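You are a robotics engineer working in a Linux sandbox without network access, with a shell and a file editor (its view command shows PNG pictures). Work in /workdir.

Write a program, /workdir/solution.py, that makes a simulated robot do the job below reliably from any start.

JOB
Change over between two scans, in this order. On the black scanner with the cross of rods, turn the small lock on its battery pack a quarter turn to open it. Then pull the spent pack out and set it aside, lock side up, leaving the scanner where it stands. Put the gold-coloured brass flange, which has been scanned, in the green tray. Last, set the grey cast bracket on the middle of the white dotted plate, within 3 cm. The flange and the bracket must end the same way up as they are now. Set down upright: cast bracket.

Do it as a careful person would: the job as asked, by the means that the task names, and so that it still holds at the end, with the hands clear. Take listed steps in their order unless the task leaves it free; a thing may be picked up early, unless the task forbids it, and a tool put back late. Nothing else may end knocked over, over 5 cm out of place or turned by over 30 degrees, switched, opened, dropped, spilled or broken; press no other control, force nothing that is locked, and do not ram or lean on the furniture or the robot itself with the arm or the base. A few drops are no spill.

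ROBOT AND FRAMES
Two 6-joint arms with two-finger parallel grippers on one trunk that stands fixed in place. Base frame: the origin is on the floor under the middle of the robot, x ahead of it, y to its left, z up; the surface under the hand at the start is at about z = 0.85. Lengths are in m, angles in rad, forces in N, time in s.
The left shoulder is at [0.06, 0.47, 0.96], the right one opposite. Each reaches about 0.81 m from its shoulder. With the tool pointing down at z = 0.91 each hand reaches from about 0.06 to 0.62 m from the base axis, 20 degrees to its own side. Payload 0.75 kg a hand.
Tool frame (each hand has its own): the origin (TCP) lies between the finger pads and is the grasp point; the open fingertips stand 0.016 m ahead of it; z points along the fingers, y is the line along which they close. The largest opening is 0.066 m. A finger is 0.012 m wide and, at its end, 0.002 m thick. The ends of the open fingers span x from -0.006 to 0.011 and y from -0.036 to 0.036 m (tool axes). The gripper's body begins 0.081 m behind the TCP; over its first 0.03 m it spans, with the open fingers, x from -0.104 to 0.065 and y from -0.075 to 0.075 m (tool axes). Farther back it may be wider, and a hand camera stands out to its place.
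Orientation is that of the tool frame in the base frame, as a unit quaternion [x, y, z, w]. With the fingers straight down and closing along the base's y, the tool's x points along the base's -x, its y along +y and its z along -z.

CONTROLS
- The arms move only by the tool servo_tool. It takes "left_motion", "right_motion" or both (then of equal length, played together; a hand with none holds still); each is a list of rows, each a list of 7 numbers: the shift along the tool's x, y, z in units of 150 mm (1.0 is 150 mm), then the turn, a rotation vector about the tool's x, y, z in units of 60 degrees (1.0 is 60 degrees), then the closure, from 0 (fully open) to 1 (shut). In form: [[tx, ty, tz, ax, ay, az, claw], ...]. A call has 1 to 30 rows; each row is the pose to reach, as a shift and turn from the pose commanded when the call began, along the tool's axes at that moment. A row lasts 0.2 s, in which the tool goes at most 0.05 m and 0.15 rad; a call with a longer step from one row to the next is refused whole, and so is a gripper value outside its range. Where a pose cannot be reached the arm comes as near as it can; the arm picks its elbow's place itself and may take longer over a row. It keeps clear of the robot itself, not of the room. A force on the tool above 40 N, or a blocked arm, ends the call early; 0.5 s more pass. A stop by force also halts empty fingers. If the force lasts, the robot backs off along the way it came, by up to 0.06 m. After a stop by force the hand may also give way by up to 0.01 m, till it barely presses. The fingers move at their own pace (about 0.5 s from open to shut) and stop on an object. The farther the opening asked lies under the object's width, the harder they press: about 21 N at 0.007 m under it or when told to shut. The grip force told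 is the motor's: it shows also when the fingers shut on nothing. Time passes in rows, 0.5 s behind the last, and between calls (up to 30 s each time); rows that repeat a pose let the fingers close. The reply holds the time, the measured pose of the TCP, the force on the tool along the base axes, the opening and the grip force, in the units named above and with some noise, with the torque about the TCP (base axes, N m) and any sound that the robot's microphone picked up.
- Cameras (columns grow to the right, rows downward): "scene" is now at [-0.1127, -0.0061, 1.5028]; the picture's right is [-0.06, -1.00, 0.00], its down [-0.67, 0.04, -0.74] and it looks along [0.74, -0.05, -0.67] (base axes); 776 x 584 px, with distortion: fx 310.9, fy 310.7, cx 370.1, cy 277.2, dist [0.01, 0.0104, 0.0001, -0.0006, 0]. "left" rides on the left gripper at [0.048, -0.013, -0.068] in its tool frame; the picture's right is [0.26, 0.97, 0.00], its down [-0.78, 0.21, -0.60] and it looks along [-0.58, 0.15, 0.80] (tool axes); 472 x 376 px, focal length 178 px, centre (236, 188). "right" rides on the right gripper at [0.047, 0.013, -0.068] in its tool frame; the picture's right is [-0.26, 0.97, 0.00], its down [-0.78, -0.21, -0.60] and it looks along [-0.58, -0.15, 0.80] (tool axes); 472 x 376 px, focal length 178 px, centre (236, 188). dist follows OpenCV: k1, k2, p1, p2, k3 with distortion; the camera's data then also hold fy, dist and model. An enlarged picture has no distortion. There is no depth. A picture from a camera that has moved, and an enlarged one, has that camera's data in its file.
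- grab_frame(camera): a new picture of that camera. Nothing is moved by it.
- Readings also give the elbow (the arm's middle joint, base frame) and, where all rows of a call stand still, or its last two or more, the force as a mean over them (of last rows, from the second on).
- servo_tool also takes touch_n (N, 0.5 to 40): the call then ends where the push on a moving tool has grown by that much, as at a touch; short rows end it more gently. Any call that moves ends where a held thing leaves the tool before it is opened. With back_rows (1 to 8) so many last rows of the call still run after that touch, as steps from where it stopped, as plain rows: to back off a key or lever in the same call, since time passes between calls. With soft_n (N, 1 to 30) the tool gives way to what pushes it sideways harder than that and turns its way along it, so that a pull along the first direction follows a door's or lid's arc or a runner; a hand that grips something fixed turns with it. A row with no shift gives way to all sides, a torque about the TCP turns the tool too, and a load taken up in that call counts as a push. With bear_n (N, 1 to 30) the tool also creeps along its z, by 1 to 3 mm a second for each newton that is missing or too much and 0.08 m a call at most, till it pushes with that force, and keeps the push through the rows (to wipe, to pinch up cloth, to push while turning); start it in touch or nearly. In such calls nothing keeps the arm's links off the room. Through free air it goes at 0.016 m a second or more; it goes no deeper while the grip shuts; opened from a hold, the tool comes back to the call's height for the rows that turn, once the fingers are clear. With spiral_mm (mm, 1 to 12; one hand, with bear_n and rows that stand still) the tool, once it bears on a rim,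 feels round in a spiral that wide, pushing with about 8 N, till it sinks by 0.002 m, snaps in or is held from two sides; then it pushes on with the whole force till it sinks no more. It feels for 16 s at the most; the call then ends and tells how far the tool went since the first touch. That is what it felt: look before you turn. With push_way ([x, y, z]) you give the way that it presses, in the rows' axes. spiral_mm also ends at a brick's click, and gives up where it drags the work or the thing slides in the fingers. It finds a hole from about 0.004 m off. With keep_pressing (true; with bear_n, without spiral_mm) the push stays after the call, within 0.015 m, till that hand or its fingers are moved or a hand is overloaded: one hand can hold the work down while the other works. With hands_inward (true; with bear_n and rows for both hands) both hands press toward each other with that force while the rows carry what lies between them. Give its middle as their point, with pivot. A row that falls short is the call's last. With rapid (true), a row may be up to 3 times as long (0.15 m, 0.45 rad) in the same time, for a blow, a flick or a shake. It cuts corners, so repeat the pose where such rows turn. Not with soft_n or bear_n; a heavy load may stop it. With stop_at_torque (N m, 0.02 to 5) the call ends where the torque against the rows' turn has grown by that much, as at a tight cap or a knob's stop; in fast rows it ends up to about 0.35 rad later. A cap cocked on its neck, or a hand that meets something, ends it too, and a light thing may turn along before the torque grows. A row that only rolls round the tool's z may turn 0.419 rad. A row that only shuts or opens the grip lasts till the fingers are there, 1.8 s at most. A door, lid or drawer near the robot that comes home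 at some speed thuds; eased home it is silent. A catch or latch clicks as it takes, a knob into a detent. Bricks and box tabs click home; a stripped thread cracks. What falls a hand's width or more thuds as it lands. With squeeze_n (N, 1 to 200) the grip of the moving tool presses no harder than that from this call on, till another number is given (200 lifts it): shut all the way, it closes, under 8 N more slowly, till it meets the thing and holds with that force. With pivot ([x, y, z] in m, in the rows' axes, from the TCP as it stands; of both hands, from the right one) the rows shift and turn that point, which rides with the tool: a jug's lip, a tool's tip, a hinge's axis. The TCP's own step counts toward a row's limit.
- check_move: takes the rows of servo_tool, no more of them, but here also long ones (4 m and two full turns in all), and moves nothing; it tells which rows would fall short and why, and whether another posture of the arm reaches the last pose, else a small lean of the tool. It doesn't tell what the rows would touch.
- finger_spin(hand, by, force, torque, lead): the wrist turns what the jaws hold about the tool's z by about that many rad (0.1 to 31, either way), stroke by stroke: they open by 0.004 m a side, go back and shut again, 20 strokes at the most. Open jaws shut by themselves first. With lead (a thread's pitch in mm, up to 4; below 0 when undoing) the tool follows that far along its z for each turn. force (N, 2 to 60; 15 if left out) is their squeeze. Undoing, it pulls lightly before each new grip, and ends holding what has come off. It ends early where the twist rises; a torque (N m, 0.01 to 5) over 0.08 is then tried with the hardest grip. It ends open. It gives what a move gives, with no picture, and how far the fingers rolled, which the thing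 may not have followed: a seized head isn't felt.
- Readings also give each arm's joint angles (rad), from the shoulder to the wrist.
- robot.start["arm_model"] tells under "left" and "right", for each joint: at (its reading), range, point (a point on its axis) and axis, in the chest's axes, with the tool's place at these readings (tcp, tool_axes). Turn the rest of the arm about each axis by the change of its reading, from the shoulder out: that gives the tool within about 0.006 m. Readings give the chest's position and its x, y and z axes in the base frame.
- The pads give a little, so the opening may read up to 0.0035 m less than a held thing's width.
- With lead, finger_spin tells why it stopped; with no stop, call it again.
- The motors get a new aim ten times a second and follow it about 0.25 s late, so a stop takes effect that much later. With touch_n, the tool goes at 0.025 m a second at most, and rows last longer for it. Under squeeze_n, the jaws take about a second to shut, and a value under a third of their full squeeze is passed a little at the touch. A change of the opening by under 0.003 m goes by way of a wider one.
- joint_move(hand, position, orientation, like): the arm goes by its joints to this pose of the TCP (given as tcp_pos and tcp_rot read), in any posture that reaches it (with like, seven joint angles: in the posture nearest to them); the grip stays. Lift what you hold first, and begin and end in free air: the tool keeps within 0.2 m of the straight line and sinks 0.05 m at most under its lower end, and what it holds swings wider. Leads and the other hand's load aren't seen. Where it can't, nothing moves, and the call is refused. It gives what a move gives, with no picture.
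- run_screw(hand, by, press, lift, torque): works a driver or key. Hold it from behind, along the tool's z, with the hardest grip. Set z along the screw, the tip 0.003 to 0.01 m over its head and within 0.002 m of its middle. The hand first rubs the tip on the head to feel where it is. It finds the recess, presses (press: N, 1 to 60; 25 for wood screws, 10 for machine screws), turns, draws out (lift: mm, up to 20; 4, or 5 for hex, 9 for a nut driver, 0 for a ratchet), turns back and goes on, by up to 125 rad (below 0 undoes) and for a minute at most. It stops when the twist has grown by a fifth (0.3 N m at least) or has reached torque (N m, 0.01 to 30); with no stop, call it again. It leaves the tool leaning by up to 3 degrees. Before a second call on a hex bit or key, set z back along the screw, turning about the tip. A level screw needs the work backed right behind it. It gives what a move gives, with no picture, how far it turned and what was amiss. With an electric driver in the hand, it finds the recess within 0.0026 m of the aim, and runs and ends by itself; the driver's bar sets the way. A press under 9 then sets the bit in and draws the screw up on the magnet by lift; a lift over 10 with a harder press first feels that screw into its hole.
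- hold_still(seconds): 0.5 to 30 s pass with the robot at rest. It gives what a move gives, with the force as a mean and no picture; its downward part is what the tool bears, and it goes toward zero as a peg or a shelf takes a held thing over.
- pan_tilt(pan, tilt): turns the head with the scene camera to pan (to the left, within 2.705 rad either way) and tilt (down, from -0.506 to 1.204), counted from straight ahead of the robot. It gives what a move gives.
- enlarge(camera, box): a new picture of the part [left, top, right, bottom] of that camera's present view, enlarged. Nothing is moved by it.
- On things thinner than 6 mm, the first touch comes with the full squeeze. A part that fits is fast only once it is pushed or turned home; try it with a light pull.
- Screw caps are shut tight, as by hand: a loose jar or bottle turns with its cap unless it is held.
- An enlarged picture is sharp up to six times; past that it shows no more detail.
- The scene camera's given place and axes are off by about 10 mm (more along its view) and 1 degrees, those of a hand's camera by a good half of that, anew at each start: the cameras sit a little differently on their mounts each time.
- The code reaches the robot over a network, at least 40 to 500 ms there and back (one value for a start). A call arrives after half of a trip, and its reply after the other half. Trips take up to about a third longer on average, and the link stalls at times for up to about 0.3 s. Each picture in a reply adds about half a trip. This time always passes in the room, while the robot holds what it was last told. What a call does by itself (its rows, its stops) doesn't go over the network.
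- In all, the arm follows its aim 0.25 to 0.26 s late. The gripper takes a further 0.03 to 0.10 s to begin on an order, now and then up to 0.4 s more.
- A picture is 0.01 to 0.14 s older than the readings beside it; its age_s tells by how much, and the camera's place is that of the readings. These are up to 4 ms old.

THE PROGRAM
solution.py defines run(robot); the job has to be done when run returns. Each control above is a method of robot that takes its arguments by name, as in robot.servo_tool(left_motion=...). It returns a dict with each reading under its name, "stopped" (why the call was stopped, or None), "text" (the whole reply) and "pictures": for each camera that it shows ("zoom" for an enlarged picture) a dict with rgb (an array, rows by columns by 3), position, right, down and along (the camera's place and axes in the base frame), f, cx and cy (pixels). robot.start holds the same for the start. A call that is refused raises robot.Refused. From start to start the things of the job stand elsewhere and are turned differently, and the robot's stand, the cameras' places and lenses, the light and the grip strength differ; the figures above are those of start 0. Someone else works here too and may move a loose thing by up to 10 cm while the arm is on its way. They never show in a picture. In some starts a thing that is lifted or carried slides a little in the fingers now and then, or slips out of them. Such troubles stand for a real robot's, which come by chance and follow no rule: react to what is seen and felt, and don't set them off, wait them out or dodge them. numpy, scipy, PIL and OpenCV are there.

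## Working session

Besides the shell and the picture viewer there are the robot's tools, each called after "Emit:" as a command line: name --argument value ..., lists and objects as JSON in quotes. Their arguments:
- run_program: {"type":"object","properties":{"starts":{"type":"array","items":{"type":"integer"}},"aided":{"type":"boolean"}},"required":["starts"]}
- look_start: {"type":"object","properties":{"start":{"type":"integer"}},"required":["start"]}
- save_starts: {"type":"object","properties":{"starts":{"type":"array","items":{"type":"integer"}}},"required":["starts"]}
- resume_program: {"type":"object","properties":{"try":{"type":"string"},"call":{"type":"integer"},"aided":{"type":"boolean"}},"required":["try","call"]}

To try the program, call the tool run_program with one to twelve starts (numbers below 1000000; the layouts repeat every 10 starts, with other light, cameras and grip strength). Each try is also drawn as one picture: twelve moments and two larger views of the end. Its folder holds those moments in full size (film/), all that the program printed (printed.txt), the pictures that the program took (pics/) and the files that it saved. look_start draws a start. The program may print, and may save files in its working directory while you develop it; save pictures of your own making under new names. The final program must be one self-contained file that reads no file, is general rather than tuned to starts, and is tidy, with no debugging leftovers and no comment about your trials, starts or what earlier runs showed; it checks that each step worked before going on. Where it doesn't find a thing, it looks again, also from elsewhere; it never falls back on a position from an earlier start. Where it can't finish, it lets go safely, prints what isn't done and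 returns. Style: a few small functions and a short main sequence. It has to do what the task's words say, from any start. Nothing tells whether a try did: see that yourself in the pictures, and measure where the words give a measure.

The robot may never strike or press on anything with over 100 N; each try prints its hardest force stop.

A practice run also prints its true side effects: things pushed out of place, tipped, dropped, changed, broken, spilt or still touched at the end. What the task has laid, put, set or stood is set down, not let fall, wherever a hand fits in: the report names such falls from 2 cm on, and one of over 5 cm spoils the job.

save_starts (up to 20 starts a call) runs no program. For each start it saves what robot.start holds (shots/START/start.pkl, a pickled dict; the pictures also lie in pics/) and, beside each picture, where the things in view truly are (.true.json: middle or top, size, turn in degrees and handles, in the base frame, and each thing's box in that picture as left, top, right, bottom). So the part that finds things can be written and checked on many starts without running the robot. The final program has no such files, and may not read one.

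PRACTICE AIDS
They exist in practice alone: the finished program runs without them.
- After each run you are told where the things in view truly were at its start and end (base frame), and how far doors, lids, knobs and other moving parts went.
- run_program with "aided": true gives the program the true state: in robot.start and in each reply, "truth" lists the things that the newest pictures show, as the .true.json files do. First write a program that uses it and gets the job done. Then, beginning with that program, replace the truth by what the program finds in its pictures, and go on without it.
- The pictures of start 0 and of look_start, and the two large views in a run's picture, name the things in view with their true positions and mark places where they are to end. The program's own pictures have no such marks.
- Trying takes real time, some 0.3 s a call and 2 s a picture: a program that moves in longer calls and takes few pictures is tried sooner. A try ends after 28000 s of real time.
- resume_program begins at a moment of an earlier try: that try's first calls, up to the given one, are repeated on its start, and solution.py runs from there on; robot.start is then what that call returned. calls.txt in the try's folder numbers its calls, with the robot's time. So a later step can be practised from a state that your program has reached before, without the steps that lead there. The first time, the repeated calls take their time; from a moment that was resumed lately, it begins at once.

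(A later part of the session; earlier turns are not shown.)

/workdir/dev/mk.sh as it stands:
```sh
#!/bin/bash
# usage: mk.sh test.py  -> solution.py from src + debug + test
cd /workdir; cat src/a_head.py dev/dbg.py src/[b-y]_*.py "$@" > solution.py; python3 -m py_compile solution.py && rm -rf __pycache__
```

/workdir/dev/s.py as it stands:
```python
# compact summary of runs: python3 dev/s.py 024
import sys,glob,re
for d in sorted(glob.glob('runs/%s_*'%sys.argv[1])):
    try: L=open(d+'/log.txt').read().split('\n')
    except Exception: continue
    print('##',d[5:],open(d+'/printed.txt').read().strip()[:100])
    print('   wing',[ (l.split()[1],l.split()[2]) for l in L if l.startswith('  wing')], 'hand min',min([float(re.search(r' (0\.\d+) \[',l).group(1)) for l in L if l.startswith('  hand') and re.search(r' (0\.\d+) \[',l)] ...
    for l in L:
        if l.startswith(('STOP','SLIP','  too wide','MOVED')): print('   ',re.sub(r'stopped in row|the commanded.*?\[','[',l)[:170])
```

```bash
cd /workdir && grep -v -E -- '    ->|settle|lowered' runs/035_start116/log.txt | sed -n '/putting the flange/,$p' | grep -v -E "head (tray|plate) 0\.[0-4]|head mount" | cut -c1-130
```

```text
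===== putting the flange in the tray 172.9 30.9
  head tray 0.71 [633.9  77.1 850.3] 143.41 tilt 0.94
  head flange 0.71 [ 597.8 -137.9  873.4] 0.85 tilt 0.86
plan grip flange 15.42 ['right', 42.0, 40.85, 40.0, 30.28, 505.7]
  head flange 0.67 [ 597.5 -137.9  873.5] 0.86 tilt 0.87
  hand flange 0.76 [ 585.5 -137.3  866. ] -3.73 lean [-2.4 -2.7  0. ] off [-12.1   0.6  -7.5]
plan grip flange 14.94 ['right', 39.0, 36.22, 40.0, 25.83, 504.55]
  hand flange 0.8 [ 588.  -137.6  866.8] -3.86 lean [-2.6 -2.3  0. ] off [ 0.2  1.8 -0.3]
   gripped t 189.7 pos [ 586.9 -143.   903.1] F [7.2, 5.2, 4.5] gap 39.5 28.7
   lifted t 191.6 pos [ 583.9 -144.1  904.3] F [0.7, 1.7, -12.6] gap 38.7 27.7
carry flange 12.95 [440.  10. 850.] rise 40.0 clear 40.2
  carried [ 0.2  1.5 11.5]
  head tray 0.6 [626.9  72.3 844.1] 143.19 tilt 1.24
carry flange 12.28 [440.  10. 850.] rise 51.53 clear 40.2
  carried [-1.8 -1.  -1.2]
  head tray 0.61 [627.3  72.4 843.8] 143.19 tilt 1.17
   opened t 213.3 pos [441.    9.3 889.1] F [2.7, 0.5, 4.3] gap 65.8 0.0
  hand flange 0.77 [440.3  14.4 851. ] 6.3 lean [-1.9 -3.1  0. ] off [4.2 0.2 0.5]
  head tray 0.71 [627.8  72.5 843.4] 143.17 tilt 1.11
  head flange 0.77 [444.6   7.8 848.4] 10.51 tilt 1.24
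plan grip flange 5.3 ['left', 42.0, -49.49, 40.0, 25.85, 468.81]
  head flange 0.64 [444.9   7.9 848.1] 10.55 tilt 1.22
  hand flange 0.71 [445.1  13.4 853.5] 12.55 lean [ 3.2 -2.1  0. ] off [-1.8 12.4  1.5]
plan grip flange 5.58 ['left', 42.0, -27.39, 40.0, 29.0, 476.32]
  hand flange 0.68 [441.6  16.3 849.1] 12.19 lean [ 2.8 -2.7  0. ] off [-4.7  1.  -3.5]
   gripped t 240.5 pos [442.5  20.8 886.9] F [-2.4, -0.5, 7.0] gap 39.3 28.8
   lifted t 242.3 pos [440.5  24.2 889.3] F [5.5, -6.5, -12.2] gap 39.0 27.7
carry flange 4.27 [584.1  98.8 854. ] rise 60.0 clear 20.69
  carried [-0.3  1.  14.8]
  head tray 0.62 [632.2  85.5 848.6] 143.63 tilt 0.48
carry flange 2.54 [594.3 112.  854. ] rise 74.83 clear 20.03
  carried [-1.2 -0.6  0.2]
  head tray 0.62 [632.2  85.5 848.6] 143.62 tilt 0.47
   opened t 264.5 pos [595.5 111.9 897.9] F [-0.3, -0.2, -0.8] gap 65.5 0.0
  hand flange 0.72 [596.1 103.3 858.8] 11.82 lean [ 3.7 -1.5  0. ] off [ 6.9 -3.5  5. ]
  head tray 0.73 [632.3  85.3 848.6] 143.63 tilt 0.49
===== setting the bracket on the plate 274.6 221.4
  head plate 0.52 [ 603.4 -144.8  848.4] 1.03 tilt 0.65
  head bracket 0.26 [ 450.4 -241.8  864.5] 148.83 tilt 2.56
  head bracket 0.66 [ 459.4 -239.6  853.4] 149.69 tilt 1.42
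plan grip bracket 2.19 ['right', 33.0, 149.69, 8.0, 45.34, 526.39]
  head bracket 0.64 [ 460.1 -239.9  852.6] 149.73 tilt 1.4
  hand bracket 0.69 [ 444.6 -248.1  852.8] 144.0 lean [ 1.6 -1.5  0. ] off [ -9.8 -11.8  -0.9]
plan grip bracket 2.2 ['right', 33.0, 144.0, 8.0, 43.75, 505.45]
  hand bracket 0.68 [ 444.5 -248.   851.7] 143.97 lean [ 1.7 -2.6  0. ] off [-1.1 -1.  -0.1]
   gripped t 314.4 pos [ 437.4 -240.4  884.6] F [7.1, 1.1, 7.0] gap 7.7 28.8
   lifted t 316.2 pos [ 434.9 -241.   893.7] F [-0.6, 1.4, -12.1] gap 7.5 29.0
carry bracket 0.9 [ 601.5 -144.4  866. ] rise 20.0 clear 40.16
STOP stopped in row 16 (right hand): the held thing left the tool; the commanded pose is now th [-13.3, -2.8, -3.1] 0.0 [ 494.5 -2
SLIPPED bracket
  head bracket 0.25 [ 449.9 -248.6  849.6] 143.73 tilt 1.48
  head bracket 0.65 [ 493.6 -227.5  841.1] 122.47 tilt 1.85
plan grip bracket 2.22 ['right', 33.0, 122.47, 8.0, 23.48, 518.96]
  head bracket 0.64 [ 493.7 -227.5  840.9] 122.5 tilt 1.75
  hand bracket 0.65 [ 479.5 -224.6  849. ] 117.82 lean [ 2.9 -2.2  0. ] off [-9.5  6.   7.8]
plan grip bracket 2.18 ['right', 33.0, 117.78, 8.0, 29.43, 505.23]
  hand bracket 0.68 [ 480.6 -226.6  851.7] 117.05 lean [ 0.9 -3.   0. ] off [-0.  -3.5  2.4]
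   gripped t 372.7 pos [ 479.5 -217.4  887.3] F [-9.5, -2.7, 3.5] gap 7.7 28.7
   lifted t 374.5 pos [ 475.5 -218.2  894.9] F [0.9, 0.0, -12.9] gap 7.5 28.4
carry bracket 0.87 [ 601.5 -144.4  866. ] rise 20.0 clear 41.86
  carried [ 0.4 -1.1  9.8]
  head plate 0.6 [ 587.7 -132.   845.6] 0.81 tilt 0.92
carry bracket 0.0 [ 582.9 -131.   866. ] rise 29.79 clear 41.86
  carried [  1.1  -0.5 -15.3]
   opened t 398.3 pos [ 592.6 -123.6  910.6] F [7.2, 5.4, -4.3] gap 66.0 0.1
  hand bracket 0.71 [ 580.2 -122.6  866.3] 36.91 lean [-3.9 -0.7  0. ] off [ 3.6 10.4  0.8]
```

```bash
cd /workdir && dev/mk.sh
```

```text
(no output)
```

Emit:
run_program --starts '[120,130,113,127,137,126,119,111]'

```text
start 120: the program ran to its end; ended at 292 s after 146 calls; force stops 0; side effects: flange spare tipped; picture: runs/036_start120/film.png
truly, at the start (base frame, m): scanner battery lock middle [0.692, 0.276, 0.992], turned to 0.0 degrees (shut 0.0, open 90.0); laser scanner middle [0.652, 0.279, 0.939], turned -94.0 degrees; brass flange middle [0.54, -0.09, 0.886], turned 0.0 degrees; pass tray top [0.395, 0.114, 0.854], turned 167.0 degrees; cast bracket middle [0.376, -0.219, 0.882], turned 174.0 degrees; calibration plate middle [0.54, -0.09, 0.858], turned 0.0 degrees; parts tray middle [0.395, 0.114, 0.872], turned 167.0 degrees; scan button middle [0.622, -0.6, 0.904], slid to -0.0 (shut 0.0, open 0.003); battery pack middle [0.703, 0.275, 0.971], turned -94.0 degrees; clear button middle [0.622, -0.645, 0.904], slid to -0.0 (shut 0.0, open 0.003)
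truly, at the end (base frame, m): scanner battery lock middle [0.508, 0.298, 0.885], turned to 90.0 degrees (shut 0.0, open 90.0); laser scanner middle [0.655, 0.282, 0.939], turned -101.0 degrees; brass flange middle [0.517, 0.101, 0.877], turned -144.0 degrees; pass tray top [0.372, 0.137, 0.854], turned 171.0 degrees; cast bracket middle [0.376, -0.219, 0.882], turned 174.0 degrees; calibration plate middle [0.54, -0.09, 0.858], turned 0.0 degrees; parts tray middle [0.372, 0.137, 0.872], turned 171.0 degrees
truly, parts that move: scanner battery lock turns from 0 (shut) to 90 (open) degrees: 0 at the start, 0 to 90 on the way, 90 at the end; scan button slides from 0 (shut) to 3 (open) mm: -0 at the start, -0 to -0 on the way, -0 at the end; clear button slides from 0 (shut) to 3 (open) mm: -0 at the start, -0 to -0 on the way, -0 at the end; mode dial turns from -55 (shut) to 55 (open) degrees: -55 at the start, -55 to -55 on the way, -55 at the end; print button slides from 0 (shut) to 3 (open) mm: -0 at the start, -0 to -0 on the way, -0 at the end; light button slides from 0 (shut) to 3 (open) mm: -0 at the start, -0 to -0 on the way, -0 at the end
Stopped: the flange is out of reach. Not done: putting the flange in the tray, setting the bracket on the plate.

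start 130: the program ran to its end; ended at 359 s after 178 calls; force stops 0; side effects: none; picture: runs/036_start130/film.png
truly, at the start (base frame, m): scanner battery lock middle [0.692, 0.276, 0.992], turned to 0.0 degrees (shut 0.0, open 90.0); laser scanner middle [0.652, 0.279, 0.939], turned -94.0 degrees; brass flange middle [0.54, -0.09, 0.886], turned 0.0 degrees; pass tray top [0.395, 0.114, 0.854], turned 167.0 degrees; cast bracket middle [0.376, -0.219, 0.882], turned 174.0 degrees; calibration plate middle [0.54, -0.09, 0.858], turned 0.0 degrees; parts tray middle [0.395, 0.114, 0.872], turned 167.0 degrees; battery pack middle [0.703, 0.275, 0.971], turned -94.0 degrees
truly, at the end (base frame, m): scanner battery lock middle [0.51, 0.273, 0.885], turned to 90.0 degrees (shut 0.0, open 90.0); laser scanner middle [0.654, 0.282, 0.939], turned -93.0 degrees; brass flange middle [0.422, 0.094, 0.874], turned 75.0 degrees; pass tray top [0.395, 0.114, 0.854], turned 167.0 degrees; cast bracket middle [0.554, -0.084, 0.898], turned 39.0 degrees; calibration plate middle [0.54, -0.09, 0.858], turned 0.0 degrees; parts tray middle [0.395, 0.114, 0.872], turned 167.0 degrees
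truly, parts that move: scanner battery lock turns from 0 (shut) to 90 (open) degrees: 0 at the start, 0 to 90 on the way, 90 at the end; mode dial turns from -55 (shut) to 55 (open) degrees: -55 at the start, -55 to -55 on the way, -55 at the end; scan button slides from 0 (shut) to 3 (open) mm: -0 at the start, -0 to -0 on the way, -0 at the end; clear button slides from 0 (shut) to 3 (open) mm: -0 at the start, -0 to -0 on the way, -0 at the end; print button slides from 0 (shut) to 3 (open) mm: -0 at the start, -0 to -0 on the way, -0 at the end; light button slides from 0 (shut) to 3 (open) mm: -0 at the start, -0 to -0 on the way, -0 at the end; cell top drawer slides from 0 (shut) to 400 (open) mm: 0 at the start, 0 to 0 on the way, 0 at the end
The change-over is done.

start 113: the program ran to its end; ended at 351 s after 196 calls; force stops 0; side effects: none; picture: runs/036_start113/film.png
truly, at the start (base frame, m): scanner battery lock middle [0.586, 0.345, 0.992], turned to 0.0 degrees (shut 0.0, open 90.0); laser scanner middle [0.616, 0.32, 0.939], turned 49.0 degrees; brass flange middle [0.54, -0.09, 0.886], turned 0.0 degrees; pass tray top [0.503, 0.097, 0.854], turned -177.0 degrees; cast bracket middle [0.374, -0.142, 0.882], turned -66.0 degrees; calibration plate middle [0.54, -0.09, 0.858], turned 0.0 degrees; upright monitor middle [0.54, 0.661, 1.185], turned 0.0 degrees; scan button middle [0.622, -0.6, 0.904], slid to -0.0 (shut 0.0, open 0.003); clear button middle [0.622, -0.645, 0.904], slid to -0.0 (shut 0.0, open 0.003)
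truly, at the end (base frame, m): scanner battery lock middle [0.465, 0.352, 0.885], turned to 90.0 degrees (shut 0.0, open 90.0); laser scanner middle [0.618, 0.331, 0.939], turned 63.0 degrees; brass flange middle [0.473, 0.076, 0.874], turned -7.0 degrees; cast bracket middle [0.535, -0.086, 0.898], turned 38.0 degrees; calibration plate middle [0.54, -0.09, 0.858], turned 0.0 degrees; battery pack middle [0.455, 0.355, 0.865], turned 72.0 degrees
truly, parts that move: scanner battery lock turns from 0 (shut) to 90 (open) degrees: 0 at the start, 0 to 90 on the way, 90 at the end; scan button slides from 0 (shut) to 3 (open) mm: -0 at the start, -0 to -0 on the way, -0 at the end; clear button slides from 0 (shut) to 3 (open) mm: -0 at the start, -0 to -0 on the way, -0 at the end; mode dial turns from -55 (shut) to 55 (open) degrees: -55 at the start, -55 to -55 on the way, -55 at the end; print button slides from 0 (shut) to 3 (open) mm: -0 at the start, -0 to -0 on the way, -0 at the end; light button slides from 0 (shut) to 3 (open) mm: -0 at the start, -0 to -0 on the way, -0 at the end; cell top drawer slides from 0 (shut) to 400 (open) mm: 0 at the start, 0 to 0 on the way, 0 at the end
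The change-over is done.

start 127: the program ran to its end; ended at 437 s after 231 calls; force stops 0; side effects: none; picture: runs/036_start127/film.png
truly, at the start (base frame, m): scanner battery lock middle [0.712, 0.226, 0.992], turned to 0.0 degrees (shut 0.0, open 90.0); laser scanner middle [0.752, 0.229, 0.939], turned 95.0 degrees; brass flange middle [0.54, -0.29, 0.886], turned 0.0 degrees; pass tray top [0.525, -0.045, 0.854], turned -34.0 degrees; cast bracket middle [0.339, -0.253, 0.882], turned 84.0 degrees; calibration plate middle [0.54, -0.29, 0.858], turned 0.0 degrees; upright monitor middle [0.539, 0.465, 1.185], turned -4.0 degrees; parts tray middle [0.525, -0.045, 0.872], turned -34.0 degrees
truly, at the end (base frame, m): scanner battery lock middle [0.608, 0.262, 0.885], turned to 90.0 degrees (shut 0.0, open 90.0); laser scanner middle [0.751, 0.226, 0.939], turned 98.0 degrees; brass flange middle [0.515, -0.046, 0.874], turned 38.0 degrees; pass tray top [0.525, -0.045, 0.854], turned -34.0 degrees; cast bracket middle [0.542, -0.286, 0.898], turned 19.0 degrees; calibration plate middle [0.54, -0.29, 0.858], turned 0.0 degrees; upright monitor middle [0.539, 0.465, 1.185], turned -4.0 degrees
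truly, parts that move: scanner battery lock turns from 0 (shut) to 90 (open) degrees: 0 at the start, 0 to 90 on the way, 90 at the end
The change-over is done.

start 137: the simulator could not run this start; take another

start 126: the program ran to its end; ended at 366 s after 201 calls; force stops 0; side effects: none; picture: runs/036_start126/film.png
truly, at the start (base frame, m): scanner battery lock middle [0.669, 0.354, 0.992], turned to 0.0 degrees (shut 0.0, open 90.0); laser scanner middle [0.709, 0.354, 0.939], turned 90.0 degrees; brass flange middle [0.59, -0.14, 0.886], turned 0.0 degrees; pass tray top [0.622, 0.075, 0.854], turned 143.0 degrees; cast bracket middle [0.448, -0.246, 0.882], turned 148.0 degrees; calibration plate middle [0.59, -0.14, 0.858], turned 0.0 degrees; upright monitor middle [0.59, 0.611, 1.185], turned 0.0 degrees
truly, at the end (base frame, m): scanner battery lock middle [0.563, 0.301, 0.885], turned to 90.0 degrees (shut 0.0, open 90.0); laser scanner middle [0.708, 0.355, 0.939], turned 89.0 degrees; brass flange middle [0.592, 0.089, 0.874], turned 8.0 degrees; cast bracket middle [0.593, -0.13, 0.898], turned 37.0 degrees; calibration plate middle [0.59, -0.14, 0.858], turned 0.0 degrees
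truly, parts that move: scanner battery lock turns from 0 (shut) to 90 (open) degrees: 0 at the start, 0 to 90 on the way, 90 at the end; scan button slides from 0 (shut) to 3 (open) mm: -0 at the start, -0 to -0 on the way, -0 at the end; clear button slides from 0 (shut) to 3 (open) mm: -0 at the start, -0 to -0 on the way, -0 at the end; cell top drawer slides from 0 (shut) to 400 (open) mm: 0 at the start, 0 to 0 on the way, 0 at the end
The change-over is done.

start 119: the program ran to its end; ended at 292 s after 155 calls; force stops 0; side effects: none; picture: runs/036_start119/film.png
truly, at the start (base frame, m): scanner battery lock middle [0.622, 0.292, 0.992], turned to 0.0 degrees (shut 0.0, open 90.0); laser scanner middle [0.661, 0.284, 0.939], turned 79.0 degrees; brass flange middle [0.54, -0.09, 0.886], turned 0.0 degrees; pass tray top [0.414, 0.144, 0.854], turned 41.0 degrees; cast bracket middle [0.425, -0.195, 0.882], turned -2.0 degrees; calibration plate middle [0.54, -0.09, 0.858], turned 0.0 degrees; upright monitor middle [0.54, 0.661, 1.185], turned 0.0 degrees; parts tray middle [0.414, 0.144, 0.872], turned 41.0 degrees
truly, at the end (base frame, m): scanner battery lock middle [0.504, 0.321, 0.885], turned to 90.0 degrees (shut 0.0, open 90.0); laser scanner middle [0.662, 0.288, 0.939], turned 82.0 degrees; brass flange middle [0.392, 0.107, 0.874], turned 65.0 degrees; pass tray top [0.414, 0.144, 0.854], turned 40.0 degrees; cast bracket middle [0.543, -0.089, 0.898], turned 40.0 degrees; calibration plate middle [0.54, -0.09, 0.858], turned 0.0 degrees; parts tray middle [0.414, 0.144, 0.872], turned 40.0 degrees; battery pack middle [0.494, 0.317, 0.865], turned 110.0 degrees
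truly, parts that move: scanner battery lock turns from 0 (shut) to 90 (open) degrees: 0 at the start, 0 to 90 on the way, 90 at the end; scan button slides from 0 (shut) to 3 (open) mm: -0 at the start, -0 to -0 on the way, -0 at the end; clear button slides from 0 (shut) to 3 (open) mm: -0 at the start, -0 to -0 on the way, -0 at the end; print button slides from 0 (shut) to 3 (open) mm: -0 at the start, -0 to -0 on the way, -0 at the end; mode dial turns from -55 (shut) to 55 (open) degrees: -55 at the start, -55 to -55 on the way, -55 at the end; light button slides from 0 (shut) to 3 (open) mm: -0 at the start, -0 to -0 on the way, -0 at the end; cell top drawer slides from 0 (shut) to 400 (open) mm: 0 at the start, 0 to 0 on the way, 0 at the end
The change-over is done.

start 111: the program ran to its end; ended at 416 s after 187 calls; force stops 0; side effects: none; picture: runs/036_start111/film.png
truly, at the start (base frame, m): scanner battery lock middle [0.604, 0.372, 0.992], turned to 0.0 degrees (shut 0.0, open 90.0); laser scanner middle [0.6, 0.332, 0.939], turned -6.0 degrees; brass flange middle [0.54, -0.09, 0.886], turned 0.0 degrees; pass tray top [0.383, 0.128, 0.854], turned 9.0 degrees; cast bracket middle [0.33, -0.141, 0.882], turned -63.0 degrees; calibration plate middle [0.54, -0.09, 0.858], turned 0.0 degrees; upright monitor middle [0.538, 0.667, 1.185], turned -6.0 degrees; parts tray middle [0.383, 0.128, 0.872], turned 9.0 degrees
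truly, at the end (base frame, m): scanner battery lock middle [0.486, 0.372, 0.885], turned to 90.0 degrees (shut 0.0, open 90.0); laser scanner middle [0.6, 0.333, 0.939], turned -6.0 degrees; brass flange middle [0.337, 0.116, 0.874], turned 22.0 degrees; pass tray top [0.383, 0.128, 0.854], turned 9.0 degrees; cast bracket middle [0.544, -0.086, 0.898], turned 39.0 degrees; calibration plate middle [0.54, -0.09, 0.858], turned 0.0 degrees; parts tray middle [0.383, 0.128, 0.872], turned 9.0 degrees; battery pack middle [0.488, 0.382, 0.865], turned -15.0 degrees
truly, parts that move: scanner battery lock turns from 0 (shut) to 90 (open) degrees: 0 at the start, 0 to 90 on the way, 90 at the end; clear button slides from 0 (shut) to 3 (open) mm: -0 at the start, -0 to -0 on the way, -0 at the end; print button slides from 0 (shut) to 3 (open) mm: -0 at the start, -0 to -0 on the way, -0 at the end; mode dial turns from -55 (shut) to 55 (open) degrees: -55 at the start, -55 to -55 on the way, -55 at the end; light button slides from 0 (shut) to 3 (open) mm: -0 at the start, -0 to -0 on the way, -0 at the end; scan button slides from 0 (shut) to 3 (open) mm: -0 at the start, -0 to -0 on the way, -0 at the end; cell right door turns from 0 (shut) to 105 (open) degrees: 0 at the start, 0 to 0 on the way, 0 at the end; cell top drawer slides from 0 (shut) to 400 (open) mm: 0 at the start, 0 to 0 on the way, 0 at the end
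The change-over is done.
```

```bash
cd /workdir; python3 dev/s.py 036 | cut -c1-230; echo; grep -v -E -- '    ->' runs/036_start120/log.txt | sed -n '/putting the flange/,/Traceback/p' | cut -c1-170
```

```text
## 036_start111 The change-over is done.
   wing [('0.61', '0.18'), ('0.71', '89.75')] hand min 0.65 takes ['batt', 'flan', 'flan', 'brac']
## 036_start113 The change-over is done.
   wing [('0.53', '0.03'), ('0.55', '82.0'), ('0.53', '81.0'), ('0.64', '90.55')] hand min 0.54 takes ['batt', 'flan', 'brac', 'brac']
## 036_start119 The change-over is done.
   wing [('0.56', '0.12'), ('0.67', '90.13')] hand min 0.61 takes ['batt', 'flan', 'brac']
## 036_start120 Stopped: the flange is out of reach. Not done: putting the flange in the tray, setting the bracket o
   wing [('0.5', '0.14'), ('0.59', '89.89')] hand min 0.53 takes ['batt', 'flan']
    STOP [ 15 (right hand): the held thing left the tool; [-3.0, -6.7, -1.6] 0.0 [485.3 -13.  966.4] 1.3
    SLIPPED or held up the right hand has lost its hold
## 036_start126 The change-over is done.
   wing [('0.53', '-0.01'), ('0.61', '90.39')] hand min 0.58 takes ['batt', 'flan', 'flan', 'flan', 'brac']
## 036_start127 The change-over is done.
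   wing [('0.63', '0.58'), ('0.65', '1.53'), ('0.6', '3.45'), ('0.6', '41.31'), ('0.65', '41.18'), ('0.67', '89.32')] hand min 0.61 takes ['batt', 'flan', 'brac']
    STOP [ 15 (left hand): the held thing left the tool; [-8.8, 3.0, -3.0] 0.0 [ 699.3  224.9 1014.4] 0.72
    STOP [ 14 (left hand): the held thing left the tool; [15.4, -7.3, 5.4] 0.0 [ 700.9  222.5 1015.2] 0.69
## 036_start130 The change-over is done.
   wing [('0.56', '0.9'), ('0.6', '89.56')] hand min 0.56 takes ['batt', 'flan', 'brac', 'brac']
      too wide 40.1

===== putting the flange in the tray 233.4 22.3
  head tray 0.61 [396.4 113.8 853.3] 167.4 tilt 0.08
  head flange 0.71 [536.  -91.  874.5] -0.15 tilt 0.18
plan grip flange 13.98 ['right', 54.0, -0.15, 40.0, 40.27, 493.53]
  head flange 0.28 [540.6 -92.  870.9] -1.81 tilt 3.53
  head flange 0.3 [490.6 -66.9 861.5] -2.41 tilt 6.28
  head flange 0.27 [495.  -67.2 857.8] 26.29 tilt 3.56
  hand flange 0.77 [ 543.7 -101.5  864.1] -2.24 lean [ 0.3 -1.2  0. ] off [  7.7 -10.5 -10.4]
plan grip flange 14.0 ['right', 54.0, -2.23, 40.0, 33.16, 496.03]
  settle [ 1.4 -0.8  0.6] [-0.  -0.3  0. ]
  hand flange 0.75 [545.4 -99.4 864.7] -2.24 lean [ 0.1 -1.1  0. ] off [ 0.7  1.8 -0.5]
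  settle [ 1.2 -0.1 -0.9] [0.2 0.3 0. ]
  settle [0.2 0.2 1.7] [ 0.  -0.  -0.3]
   gripped t 254.0 pos [541.7 -98.1 902.6] F [-1.3, -0.5, 4.8] gap 39.8 33.2
   lifted t 256.0 pos [ 539.1 -100.1  903.1] F [1.3, 0.5, -14.4] gap 39.6 33.0
carry flange 9.96 [424.9  92.2 854. ] rise 60.0 clear 6.99
  settle [ 0.7  0.3 -4.3] [-0.4  0.3 -0.2]
STOP stopped in row 15 (right hand): the held thing left the tool; the commanded pose is now th [-3.0, -6.7, -1.6] 0.0 [485.3 -13.  966.4] 1.3
SLIPPED or held up the right hand has lost its hold
  head tray 0.17 [399.2 115.2 844.6] 168.16 tilt 1.52
  head tray 0.61 [374.3 137.  853.3] 170.97 tilt 0.5
  head flange 0.2 [ 548.4 -100.4  864.1] -2.93 tilt 2.78
  head flange 0.39 [760.6 316.9 859.6] 1.34 tilt 38.04
  head flange 0.46 [767.1 317.3 855.6] 34.63 tilt 36.43
  head flange 0.33 [764.5 309.7 856.3] 10.88 tilt 34.41
  head flange 0.56 [568.6  50.  857.7] -0.05 tilt 43.05
  head flange 0.57 [568.4  49.  857.9] 38.34 tilt 43.04
  head flange 0.4 [760.7 322.9 859.3] 5.15 tilt 36.98
plan grip flange inf None
Traceback (most recent call last):
```

```bash
cd /workdir && ls && ls runs | tail -12 && ls runs/036_start120 && cat runs/036_start120/log.txt | tail -60
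```

```text
dev
pics
runs
shots
solution.py
src
start0
035_start108
035_start109
035_start110
035_start116
035_start117
036_start111
036_start113
036_start119
036_start120
036_start126
036_start127
036_start130
calls.txt
d01_head_scanner.jpg
d02_head_scanner.jpg
d03_hand_scanner.jpg
d04_hand_scanner.jpg
d05_wing.jpg
d06_hand_scanner.jpg
d07_wing.jpg
d08_head_tray.jpg
d09_head_plate.jpg
d10_head_plate.jpg
d11_head_plate.jpg
d12_head_flange.jpg
d13_head_bracket.jpg
d14_head_scanner.jpg
d15_head_scanner.jpg
d16_head_scanner.jpg
d17_hand_scanner.jpg
d18_hand_scanner.jpg
d19_hand_battery_pack.jpg
d20_head_tray.jpg
d21_head_flange.jpg
d22_head_flange.jpg
d23_head_flange.jpg
d24_head_flange.jpg
d25_hand_flange.jpg
d26_hand_flange.jpg
d27_head_tray.jpg
d28_head_tray.jpg
d29_head_flange.jpg
d30_head_flange.jpg
d31_head_flange.jpg
d32_head_flange.jpg
d33_head_flange.jpg
d34_head_flange.jpg
d35_head_flange.jpg
film
film.png
log.txt
pics
printed.txt
solution.py
    -> d23
  head flange 0.27 [495.  -67.2 857.8] 26.29 tilt 3.56
    -> d24
  hand flange 0.77 [ 543.7 -101.5  864.1] -2.24 lean [ 0.3 -1.2  0. ] off [  7.7 -10.5 -10.4]
    -> d25
plan grip flange 14.0 ['right', 54.0, -2.23, 40.0, 33.16, 496.03]
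  settle [ 1.4 -0.8  0.6] [-0.  -0.3  0. ]
  hand flange 0.75 [545.4 -99.4 864.7] -2.24 lean [ 0.1 -1.1  0. ] off [ 0.7  1.8 -0.5]
    -> d26
  settle [ 1.2 -0.1 -0.9] [0.2 0.3 0. ]
  settle [0.2 0.2 1.7] [ 0.  -0.  -0.3]
   gripped t 254.0 pos [541.7 -98.1 902.6] F [-1.3, -0.5, 4.8] gap 39.8 33.2
   lifted t 256.0 pos [ 539.1 -100.1  903.1] F [1.3, 0.5, -14.4] gap 39.6 33.0
carry flange 9.96 [424.9  92.2 854. ] rise 60.0 clear 6.99
  settle [ 0.7  0.3 -4.3] [-0.4  0.3 -0.2]
STOP stopped in row 15 (right hand): the held thing left the tool; the commanded pose is now th [-3.0, -6.7, -1.6] 0.0 [485.3 -13.  966.4] 1.3
SLIPPED or held up the right hand has lost its hold
  head tray 0.17 [399.2 115.2 844.6] 168.16 tilt 1.52
    -> d27
  head tray 0.61 [374.3 137.  853.3] 170.97 tilt 0.5
    -> d28
  head flange 0.2 [ 548.4 -100.4  864.1] -2.93 tilt 2.78
    -> d29
  head flange 0.39 [760.6 316.9 859.6] 1.34 tilt 38.04
    -> d30
  head flange 0.46 [767.1 317.3 855.6] 34.63 tilt 36.43
    -> d31
  head flange 0.33 [764.5 309.7 856.3] 10.88 tilt 34.41
    -> d32
  head flange 0.56 [568.6  50.  857.7] -0.05 tilt 43.05
    -> d33
  head flange 0.57 [568.4  49.  857.9] 38.34 tilt 43.04
    -> d34
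  head flange 0.4 [760.7 322.9 859.3] 5.15 tilt 36.98
    -> d35
plan grip flange inf None
Traceback (most recent call last):
  File "solution.py", line 1126, in run
    see_through(cell, step)
    ~~~~~~~~~~~^^^^^^^^^^^^
  File "solution.py", line 1112, in see_through
    return step(cell)
  File "solution.py", line 1077, in move_flange
    bring(cell, FLANGE, [cell.right, cell.left], goals, in_tray, TRAY)
    ~~~~~^^^^^^^^^^^^^^^^^^^^^^^^^^^^^^^^^^^^^^^^^^^^^^^^^^^^^^^^^^^^^
  File "solution.py", line 1029, in bring
    arm, grip = take(cell, thing, arms, goals)
                ~~~~^^^^^^^^^^^^^^^^^^^^^^^^^^
  File "solution.py", line 977, in take
    pose, (arm, grip, width) = approach(cell, seen_as, plan)
                               ~~~~~~~~^^^^^^^^^^^^^^^^^^^^^
  File "solution.py", line 896, in approach
    arm, grip, *_ = plan(pose)
                    ~~~~^^^^^^
  File "solution.py", line 974, in plan
    return plan_grip(arms, thing, pose, goals(), cell.room(thing))
  File "solution.py", line 803, in plan_grip
    raise Failed(f"the {thing.name} is out of reach")
<run_path>.Failed: the flange is out of reach
```

```bash
cd /workdir && wc -l src/* && cat src/h_steps.py
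```

```text
   95 src/a_head.py
   60 src/b_shape.py
   56 src/c_models.py
  125 src/d_vision.py
  120 src/e_things.py
  203 src/f_arm.py
  151 src/g_plan.py
  295 src/h_steps.py
 1105 total


# ---------------------------------------------------------------- the job

class Cell:
    """The robot, and where it last saw each thing."""

    def __init__(self, robot):
        self.head, self.left, self.right = Head(robot), Arm(robot, "left"), Arm(robot, "right")
        self.places = {}

    def glance(self, thing):
        """Looks round the thing's last place and on the bench under it; gives None if it doesn't show there."""
        last, level = self.places.get(thing), BENCH + thing.level + 5 * MM
        centres = last and [np.r_[last.pos[:2], level]] + ([last.pos] if last.pos[2] > level + 0.04 else [])
        pose = last and self.head.find(thing, centres, 0.14, thing.upright, last)
        if pose:
            self.places[thing] = pose
        return pose

    def find(self, thing):
        """Where the thing is now: if need be, with the arms out of the way and the head turned."""
        pose, rots = self.glance(thing), thing.upright + thing.fallen * (thing in self.places)
        centres = np.array([(0.52, 0.25, BENCH), (0.5, -0.22, BENCH)]) + UP * (thing.level + 5 * MM)
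        for pan in (0.1, -0.15, 0.3):
            if not pose:
                self.left.park()
                self.right.park()
                self.head.face(pan)
                pose = self.head.find(thing, centres, 0.27, rots)
        if not pose:
            raise Failed(f"the {thing.name} is not to be seen on the bench")
        self.places[thing] = pose
        return pose

    def room(self, without=None):
        """What a hand must keep clear of: the things, the bench, the monitor's side of the scanner,
        and the rail along the bench's front, which ends to the left of whatever lies that far forward."""
        left = self.places[SCANNER].pos[1] + 0.14
        rail = max([left - 0.32] + [pose.pos[1] + 0.045 for pose in self.places.values() if pose.pos[0] < 0.39])
        fixed = np.array([[(0.2, 1), (-1, 1), (0, BENCH)], [(0.3, 1), (left, 1), (0, 2)],
                          [(0.2, 0.38), (rail, 1), (0, BENCH + 0.05)]])
        return [(pose, thing.boxes) for thing, pose in self.places.items() if thing is not without] + [(ORIGIN, fixed)]

    def free_spots(self, thing, near):
        """Goals on the bare bench, the cheaper the nearer to this point."""
        room, radius = self.room(thing), 0.015 + abs(thing.boxes[0, :2]).max()
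        body = lattice(UP * 0.013, (radius, radius, 0.011), 0.011)
        body = body[length(body[:, :2]) < radius + 0.003]
        return [(20 * apart(spot, near), spot + UP * thing.level, 0.02)
                for spot in lattice([0.52, 0.05, BENCH], (0.12, 0.4, 0), 0.02) if clearance(spot + body, room) > 0.001]


def approach(cell, thing, plan):
    """Brings a hand close over the thing, following it if it is moved. plan(pose) gives the arm and its pose on the
    thing (in the thing's frame) and may give more. Gives the thing's exact pose and that plan."""
    pose = cell.find(thing)
    for _ in range(5):
        arm, grip, *_ = plan(pose)
        (cell.left if arm is cell.right else cell.right).park()
        arm.travel(arm.backed(pose.times(grip), 0.075))
        seen = cell.glance(thing)
        if seen and length(seen.pos - pose.pos) > 0.025:
            pose = seen
            continue
        pose = arm.locate(thing, seen or pose, 0.055)
        if pose:
            if seen and thing is not PACK:
                cell.head.agree(seen.at(thing.anchor), pose.at(thing.anchor))
            cell.places[thing] = pose
            chosen = plan(pose)
            if chosen[0] is not arm:
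                continue
            arm.travel(arm.backed(pose.times(chosen[1]), 0.065))
            arm.settle(arm.backed(pose.times(chosen[1]), 0.032), within=4 * MM)
            pose = arm.locate(thing, pose, 0.008)
        if pose:
            cell.places[thing] = pose
            return pose, chosen
        arm.park()
        pose = cell.find(thing)
    raise Failed(f"the hand camera doesn't find the {thing.name}")


def lock_angle(arm, scanner):
    """How far the lock's wing is turned from shut."""
    whole = arm.picture()
    close = arm.closer(whole, scanner.pos, 560)
    _, pack = refine(SCANNER.detail, [whole, close], arm.as_seen(scanner), [4 * MM] * 3 + [3 * DEG] * 3)
    rots = [pack.rot * turn(angle * DEG) for angle in range(-6, 100, 3)]
    guesses = search(WING_EDGES, close, pack.pos[None], rots, 2)
    _, wing = best_fit(WING_EDGES, [close], guesses, [0.6 * MM] * 3 + [DEG, DEG, 5 * DEG])
    log("  wing", _, wrap(wing.yaw - pack.yaw) / DEG)
    dump("wing", [close], [(WING_EDGES, wing), (SCANNER.detail, pack)])
    return wrap(wing.yaw - pack.yaw)


def turn_wing(arm, poses):
    """Pinches the wing at the first pose, turns it through the others and draws back.
    A light push keeps the scanner from turning along."""
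    arm.move(arm.backed(poses[0], 0.028))
    arm.open(0.014 + 0.007 * abs(poses[0].rot.apply([0, 1, 0])[2]))
    arm.settle(poses[0].shifted(-0.013 * poses[0].axis), within=1.5 * MM)
    arm.settle(poses[0], within=3 * MM, pace=0.2, tries=1)
    state(arm, "down")
    if 0.001 < arm.shut() < 0.011:
        state(arm, "shut")
        arm.move(*(pose.shifted(-0.005 * UP) for pose in poses[1:]), pace=0.5)
    state(arm, "turned")
    arm.open(0.016)
    arm.move(arm.backed(arm.pose, 0.04), pace=0.5)
    arm.open()


def open_lock(cell):
    def plan(scanner):
        option = plan_pinch(arm, scanner, cell.room())
        return arm, scanner.inverse().times(pinch(scanner, *option, 0)), option

    arm = cell.left
    for enough in np.array([87, 87, 84, 80, 80]) * DEG:
        scanner, (_, _, option) = approach(cell, SCANNER, plan)
        angle = lock_angle(arm, scanner)
        if angle > enough:
            return
        turn_wing(arm, [pinch(scanner, *option, a) for a in np.linspace(angle, 94 * DEG, 7)])
        scanner = arm.locate(SCANNER, scanner, 0.012)
        if scanner and lock_angle(arm, scanner) > enough:
            cell.places[SCANNER] = scanner
            return
    raise Failed("the lock doesn't open")


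def take(cell, thing, arms, goals):
    """Grips the thing and lifts it a little. Gives the arm, and its pose in the thing's frame."""
    def plan(pose):
        return plan_grip(arms, thing, pose, goals(), cell.room(thing))

    seen_as = thing if thing in cell.places else SCANNER  # the pack, while it is still in the scanner
    pose, (arm, grip, width) = approach(cell, seen_as, plan)
    cell.places[thing], target = pose, pose.times(grip)
    arm.settle(arm.backed(target, 0.016), within=3 * MM)
    for higher in (0, 0.004, 0.008):
        arm.settle(target.shifted(UP * higher), within=3 * MM, pace=0.25, tries=2)
        arm.held, before = width, arm.pose
        if arm.shut() < width + 0.003:
            break
        log("  too wide", arm.gap / MM)
        arm.open()
    else:
        raise Hitch(f"the fingers don't get round the {thing.name}")
    state(arm, "gripped")
    gripped = arm.pose
    arm.move(*(arm.within_reach(gripped.shifted(UP * lift)) for lift in (0.01, 0.022)), pace=0.25)
    state(arm, "lifted")
    return arm, pose.inverse().times(Pose(before.pos, gripped.rot))


def carry(cell, arm, thing, grip, goals, onto):
    """Carries the held thing low to just over its goal, following that if it is moved. Gives where it is to stand."""
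    for _ in range(3):
        put, way = plan_carry(arm, thing, grip, goals(), cell.room(thing))
        arm.settle(way[0], within=6 * MM, tries=1)
        arm.move(*way[1:], pace=0.6)
        log("  carried", (arm.pose.pos - way[-1].pos) / MM)
        known = cell.places.get(onto)
        if not onto or not cell.glance(onto) or apart(cell.places[onto].pos, known.pos) < 0.012:
            break
    arm.settle(put.shifted(UP * 0.012), within=4 * MM, pace=0.3, tries=2)
    return put.times(grip.inverse())


def set_down(arm):
    """Lowers the load till it goes no deeper, eases off, lets go and draws back."""
    start, lead = arm.pose, arm.lead
    for step in [0.02] + [0.011] * 16:
        height = arm.pose.pos[2]
        arm.move(start.shifted(UP * (height - step - start.pos[2])), pace=0.12)
        log("  lowered", (arm.pose.pos - start.pos) / MM, arm.last[arm.side + "_wrist_force"])
        if arm.pose.pos[2] > height - 0.003:
            break
    arm.lead = lead
    arm.move(arm.pose.shifted(-0.004 * UP))
    arm.open()
    state(arm, "opened")
    arm.move(arm.backed(arm.pose, 0.03), arm.backed(arm.pose, 0.06), pace=0.5)


def bring(cell, thing, arms, goals, is_there, onto=None):
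    """Takes the thing to one of its goals, again and again till it is seen to stand there."""
    for _ in range(5):
        arm, grip = take(cell, thing, arms, goals)
        cell.places[thing] = carry(cell, arm, thing, grip, goals, onto)
        set_down(arm)
        pose = arm.locate(thing, cell.places[thing], 0.02)
        arm.park()
        pose = cell.places[thing] = pose or cell.find(thing)
        if onto:
            cell.find(onto)
        if pose.axis[2] > np.cos(5 * DEG) and is_there(pose):
            return
    raise Failed(f"the {thing.name} doesn't stay where it belongs")


def lying_spots(cell, spots):
    """Goals from which a fallen pack is easy to stand up: its lock to one side, with room for the hand there."""
    arm, pack, room = cell.left, cell.places[PACK], cell.room(PACK)
    for (_, spot, headroom), side in itertools.product(spots, (105, -105)):
        heading = bearing(spot - arm.shoulder) + side * DEG
        hand = Pose(np.r_[spot[:2], pack.pos[2]], pointing(heading + np.pi, 50 * DEG))
        cost = 6 + strain(arm, hand, PACK) + crowding(arm, hand, room)
        yield cost, Pose(hand.pos, turn(heading - bearing(pack.axis)) * pack.rot), headroom


def remove_pack(cell):
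    def goals():
        spots = [goal for goal in cell.free_spots(PACK, seat) if apart(goal[1], seat) > 0.12]
        return spots + (list(lying_spots(cell, spots)) if PACK in cell.places and cell.places[PACK].fallen else [])

    for thing in (TRAY, PLATE, FLANGE, BRACKET):
        cell.find(thing)
    seat = cell.places[SCANNER].pos
    bring(cell, PACK, [cell.left], goals, lambda pose: abs(pose.pos[2] - BENCH - PACK.level) < 0.015)


def stopovers(cell, thing):
    """Goals within reach of both hands, for when the true goal is too far for the one that holds the thing."""
    return [(cost + 12, *rest) for cost, *rest in cell.free_spots(thing, [0.45, 0, BENCH]) if cost < 3]


def move_flange(cell):
    def goals():
        return [(20 * abs(x) + 60 * abs(y), cell.places[TRAY].at([x, y, z]), 0.055)
                for x, y, z in lattice(UP * 0.004, (0.045, 0.016, 0), 0.016)] + stopovers(cell, FLANGE)

    def in_tray(pose):
        return (abs(cell.places[TRAY].local(pose.pos)) < (0.08, 0.05, 0.025)).all()

    cell.find(TRAY)
    bring(cell, FLANGE, [cell.right, cell.left], goals, in_tray, TRAY)


def move_bracket(cell):
    def goals():
        return [(0, cell.places[PLATE].at(PLATE.anchor), 0.025)] + stopovers(cell, BRACKET)

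    cell.find(PLATE)
    bring(cell, BRACKET, [cell.right], goals, lambda pose: apart(pose.pos, cell.places[PLATE].pos) < 0.018, PLATE)


def get_ready(cell):
    """The left hand may be beside the monitor or the cell's post, so it goes straight back and in before it swings."""
    back = cell.left.pose.shifted([min(0, 0.16 - cell.left.pose.pos[0]), 0, 0])
    cell.left.move(back, cell.left.stand(cell.left.joints(back)[0], 0.15), pace=0.7)
    for arm in (cell.left, cell.right):
        arm.park()
        arm.calibrate()


def clear_hands(cell):
    """Sets down what a hand still holds, and draws both hands back."""
    for arm in (cell.left, cell.right):
            if arm.held:
                set_down(arm)
            arm.open()
            arm.park()


def see_through(cell, step):
    """Does a step; after a hitch the hands are cleared and it is begun again."""
    for _ in range(4):
        try:
            return step(cell)
        except Hitch:
            log("SLIPPED or held up", __import__("sys").exc_info()[1])
            clear_hands(cell)
    return step(cell)


def run(robot):
    cell = Cell(robot)
    steps = [(get_ready, "getting ready"), (open_lock, "opening the lock"), (remove_pack, "setting the pack aside"),
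             (move_flange, "putting the flange in the tray"), (move_bracket, "setting the bracket on the plate")]
    for done, (step, _) in enumerate(steps):
        try:
            log("=====", _, cell.left.last["t"], cell.right.last["t"])
            see_through(cell, step)
        except Exception as trouble:
            log(__import__("traceback").format_exc())
            clear_hands(cell)
            print(f"Stopped: {trouble}. Not done: {', '.join(name for _, name in steps[done:])}.")
            return
    print("The change-over is done.")
```

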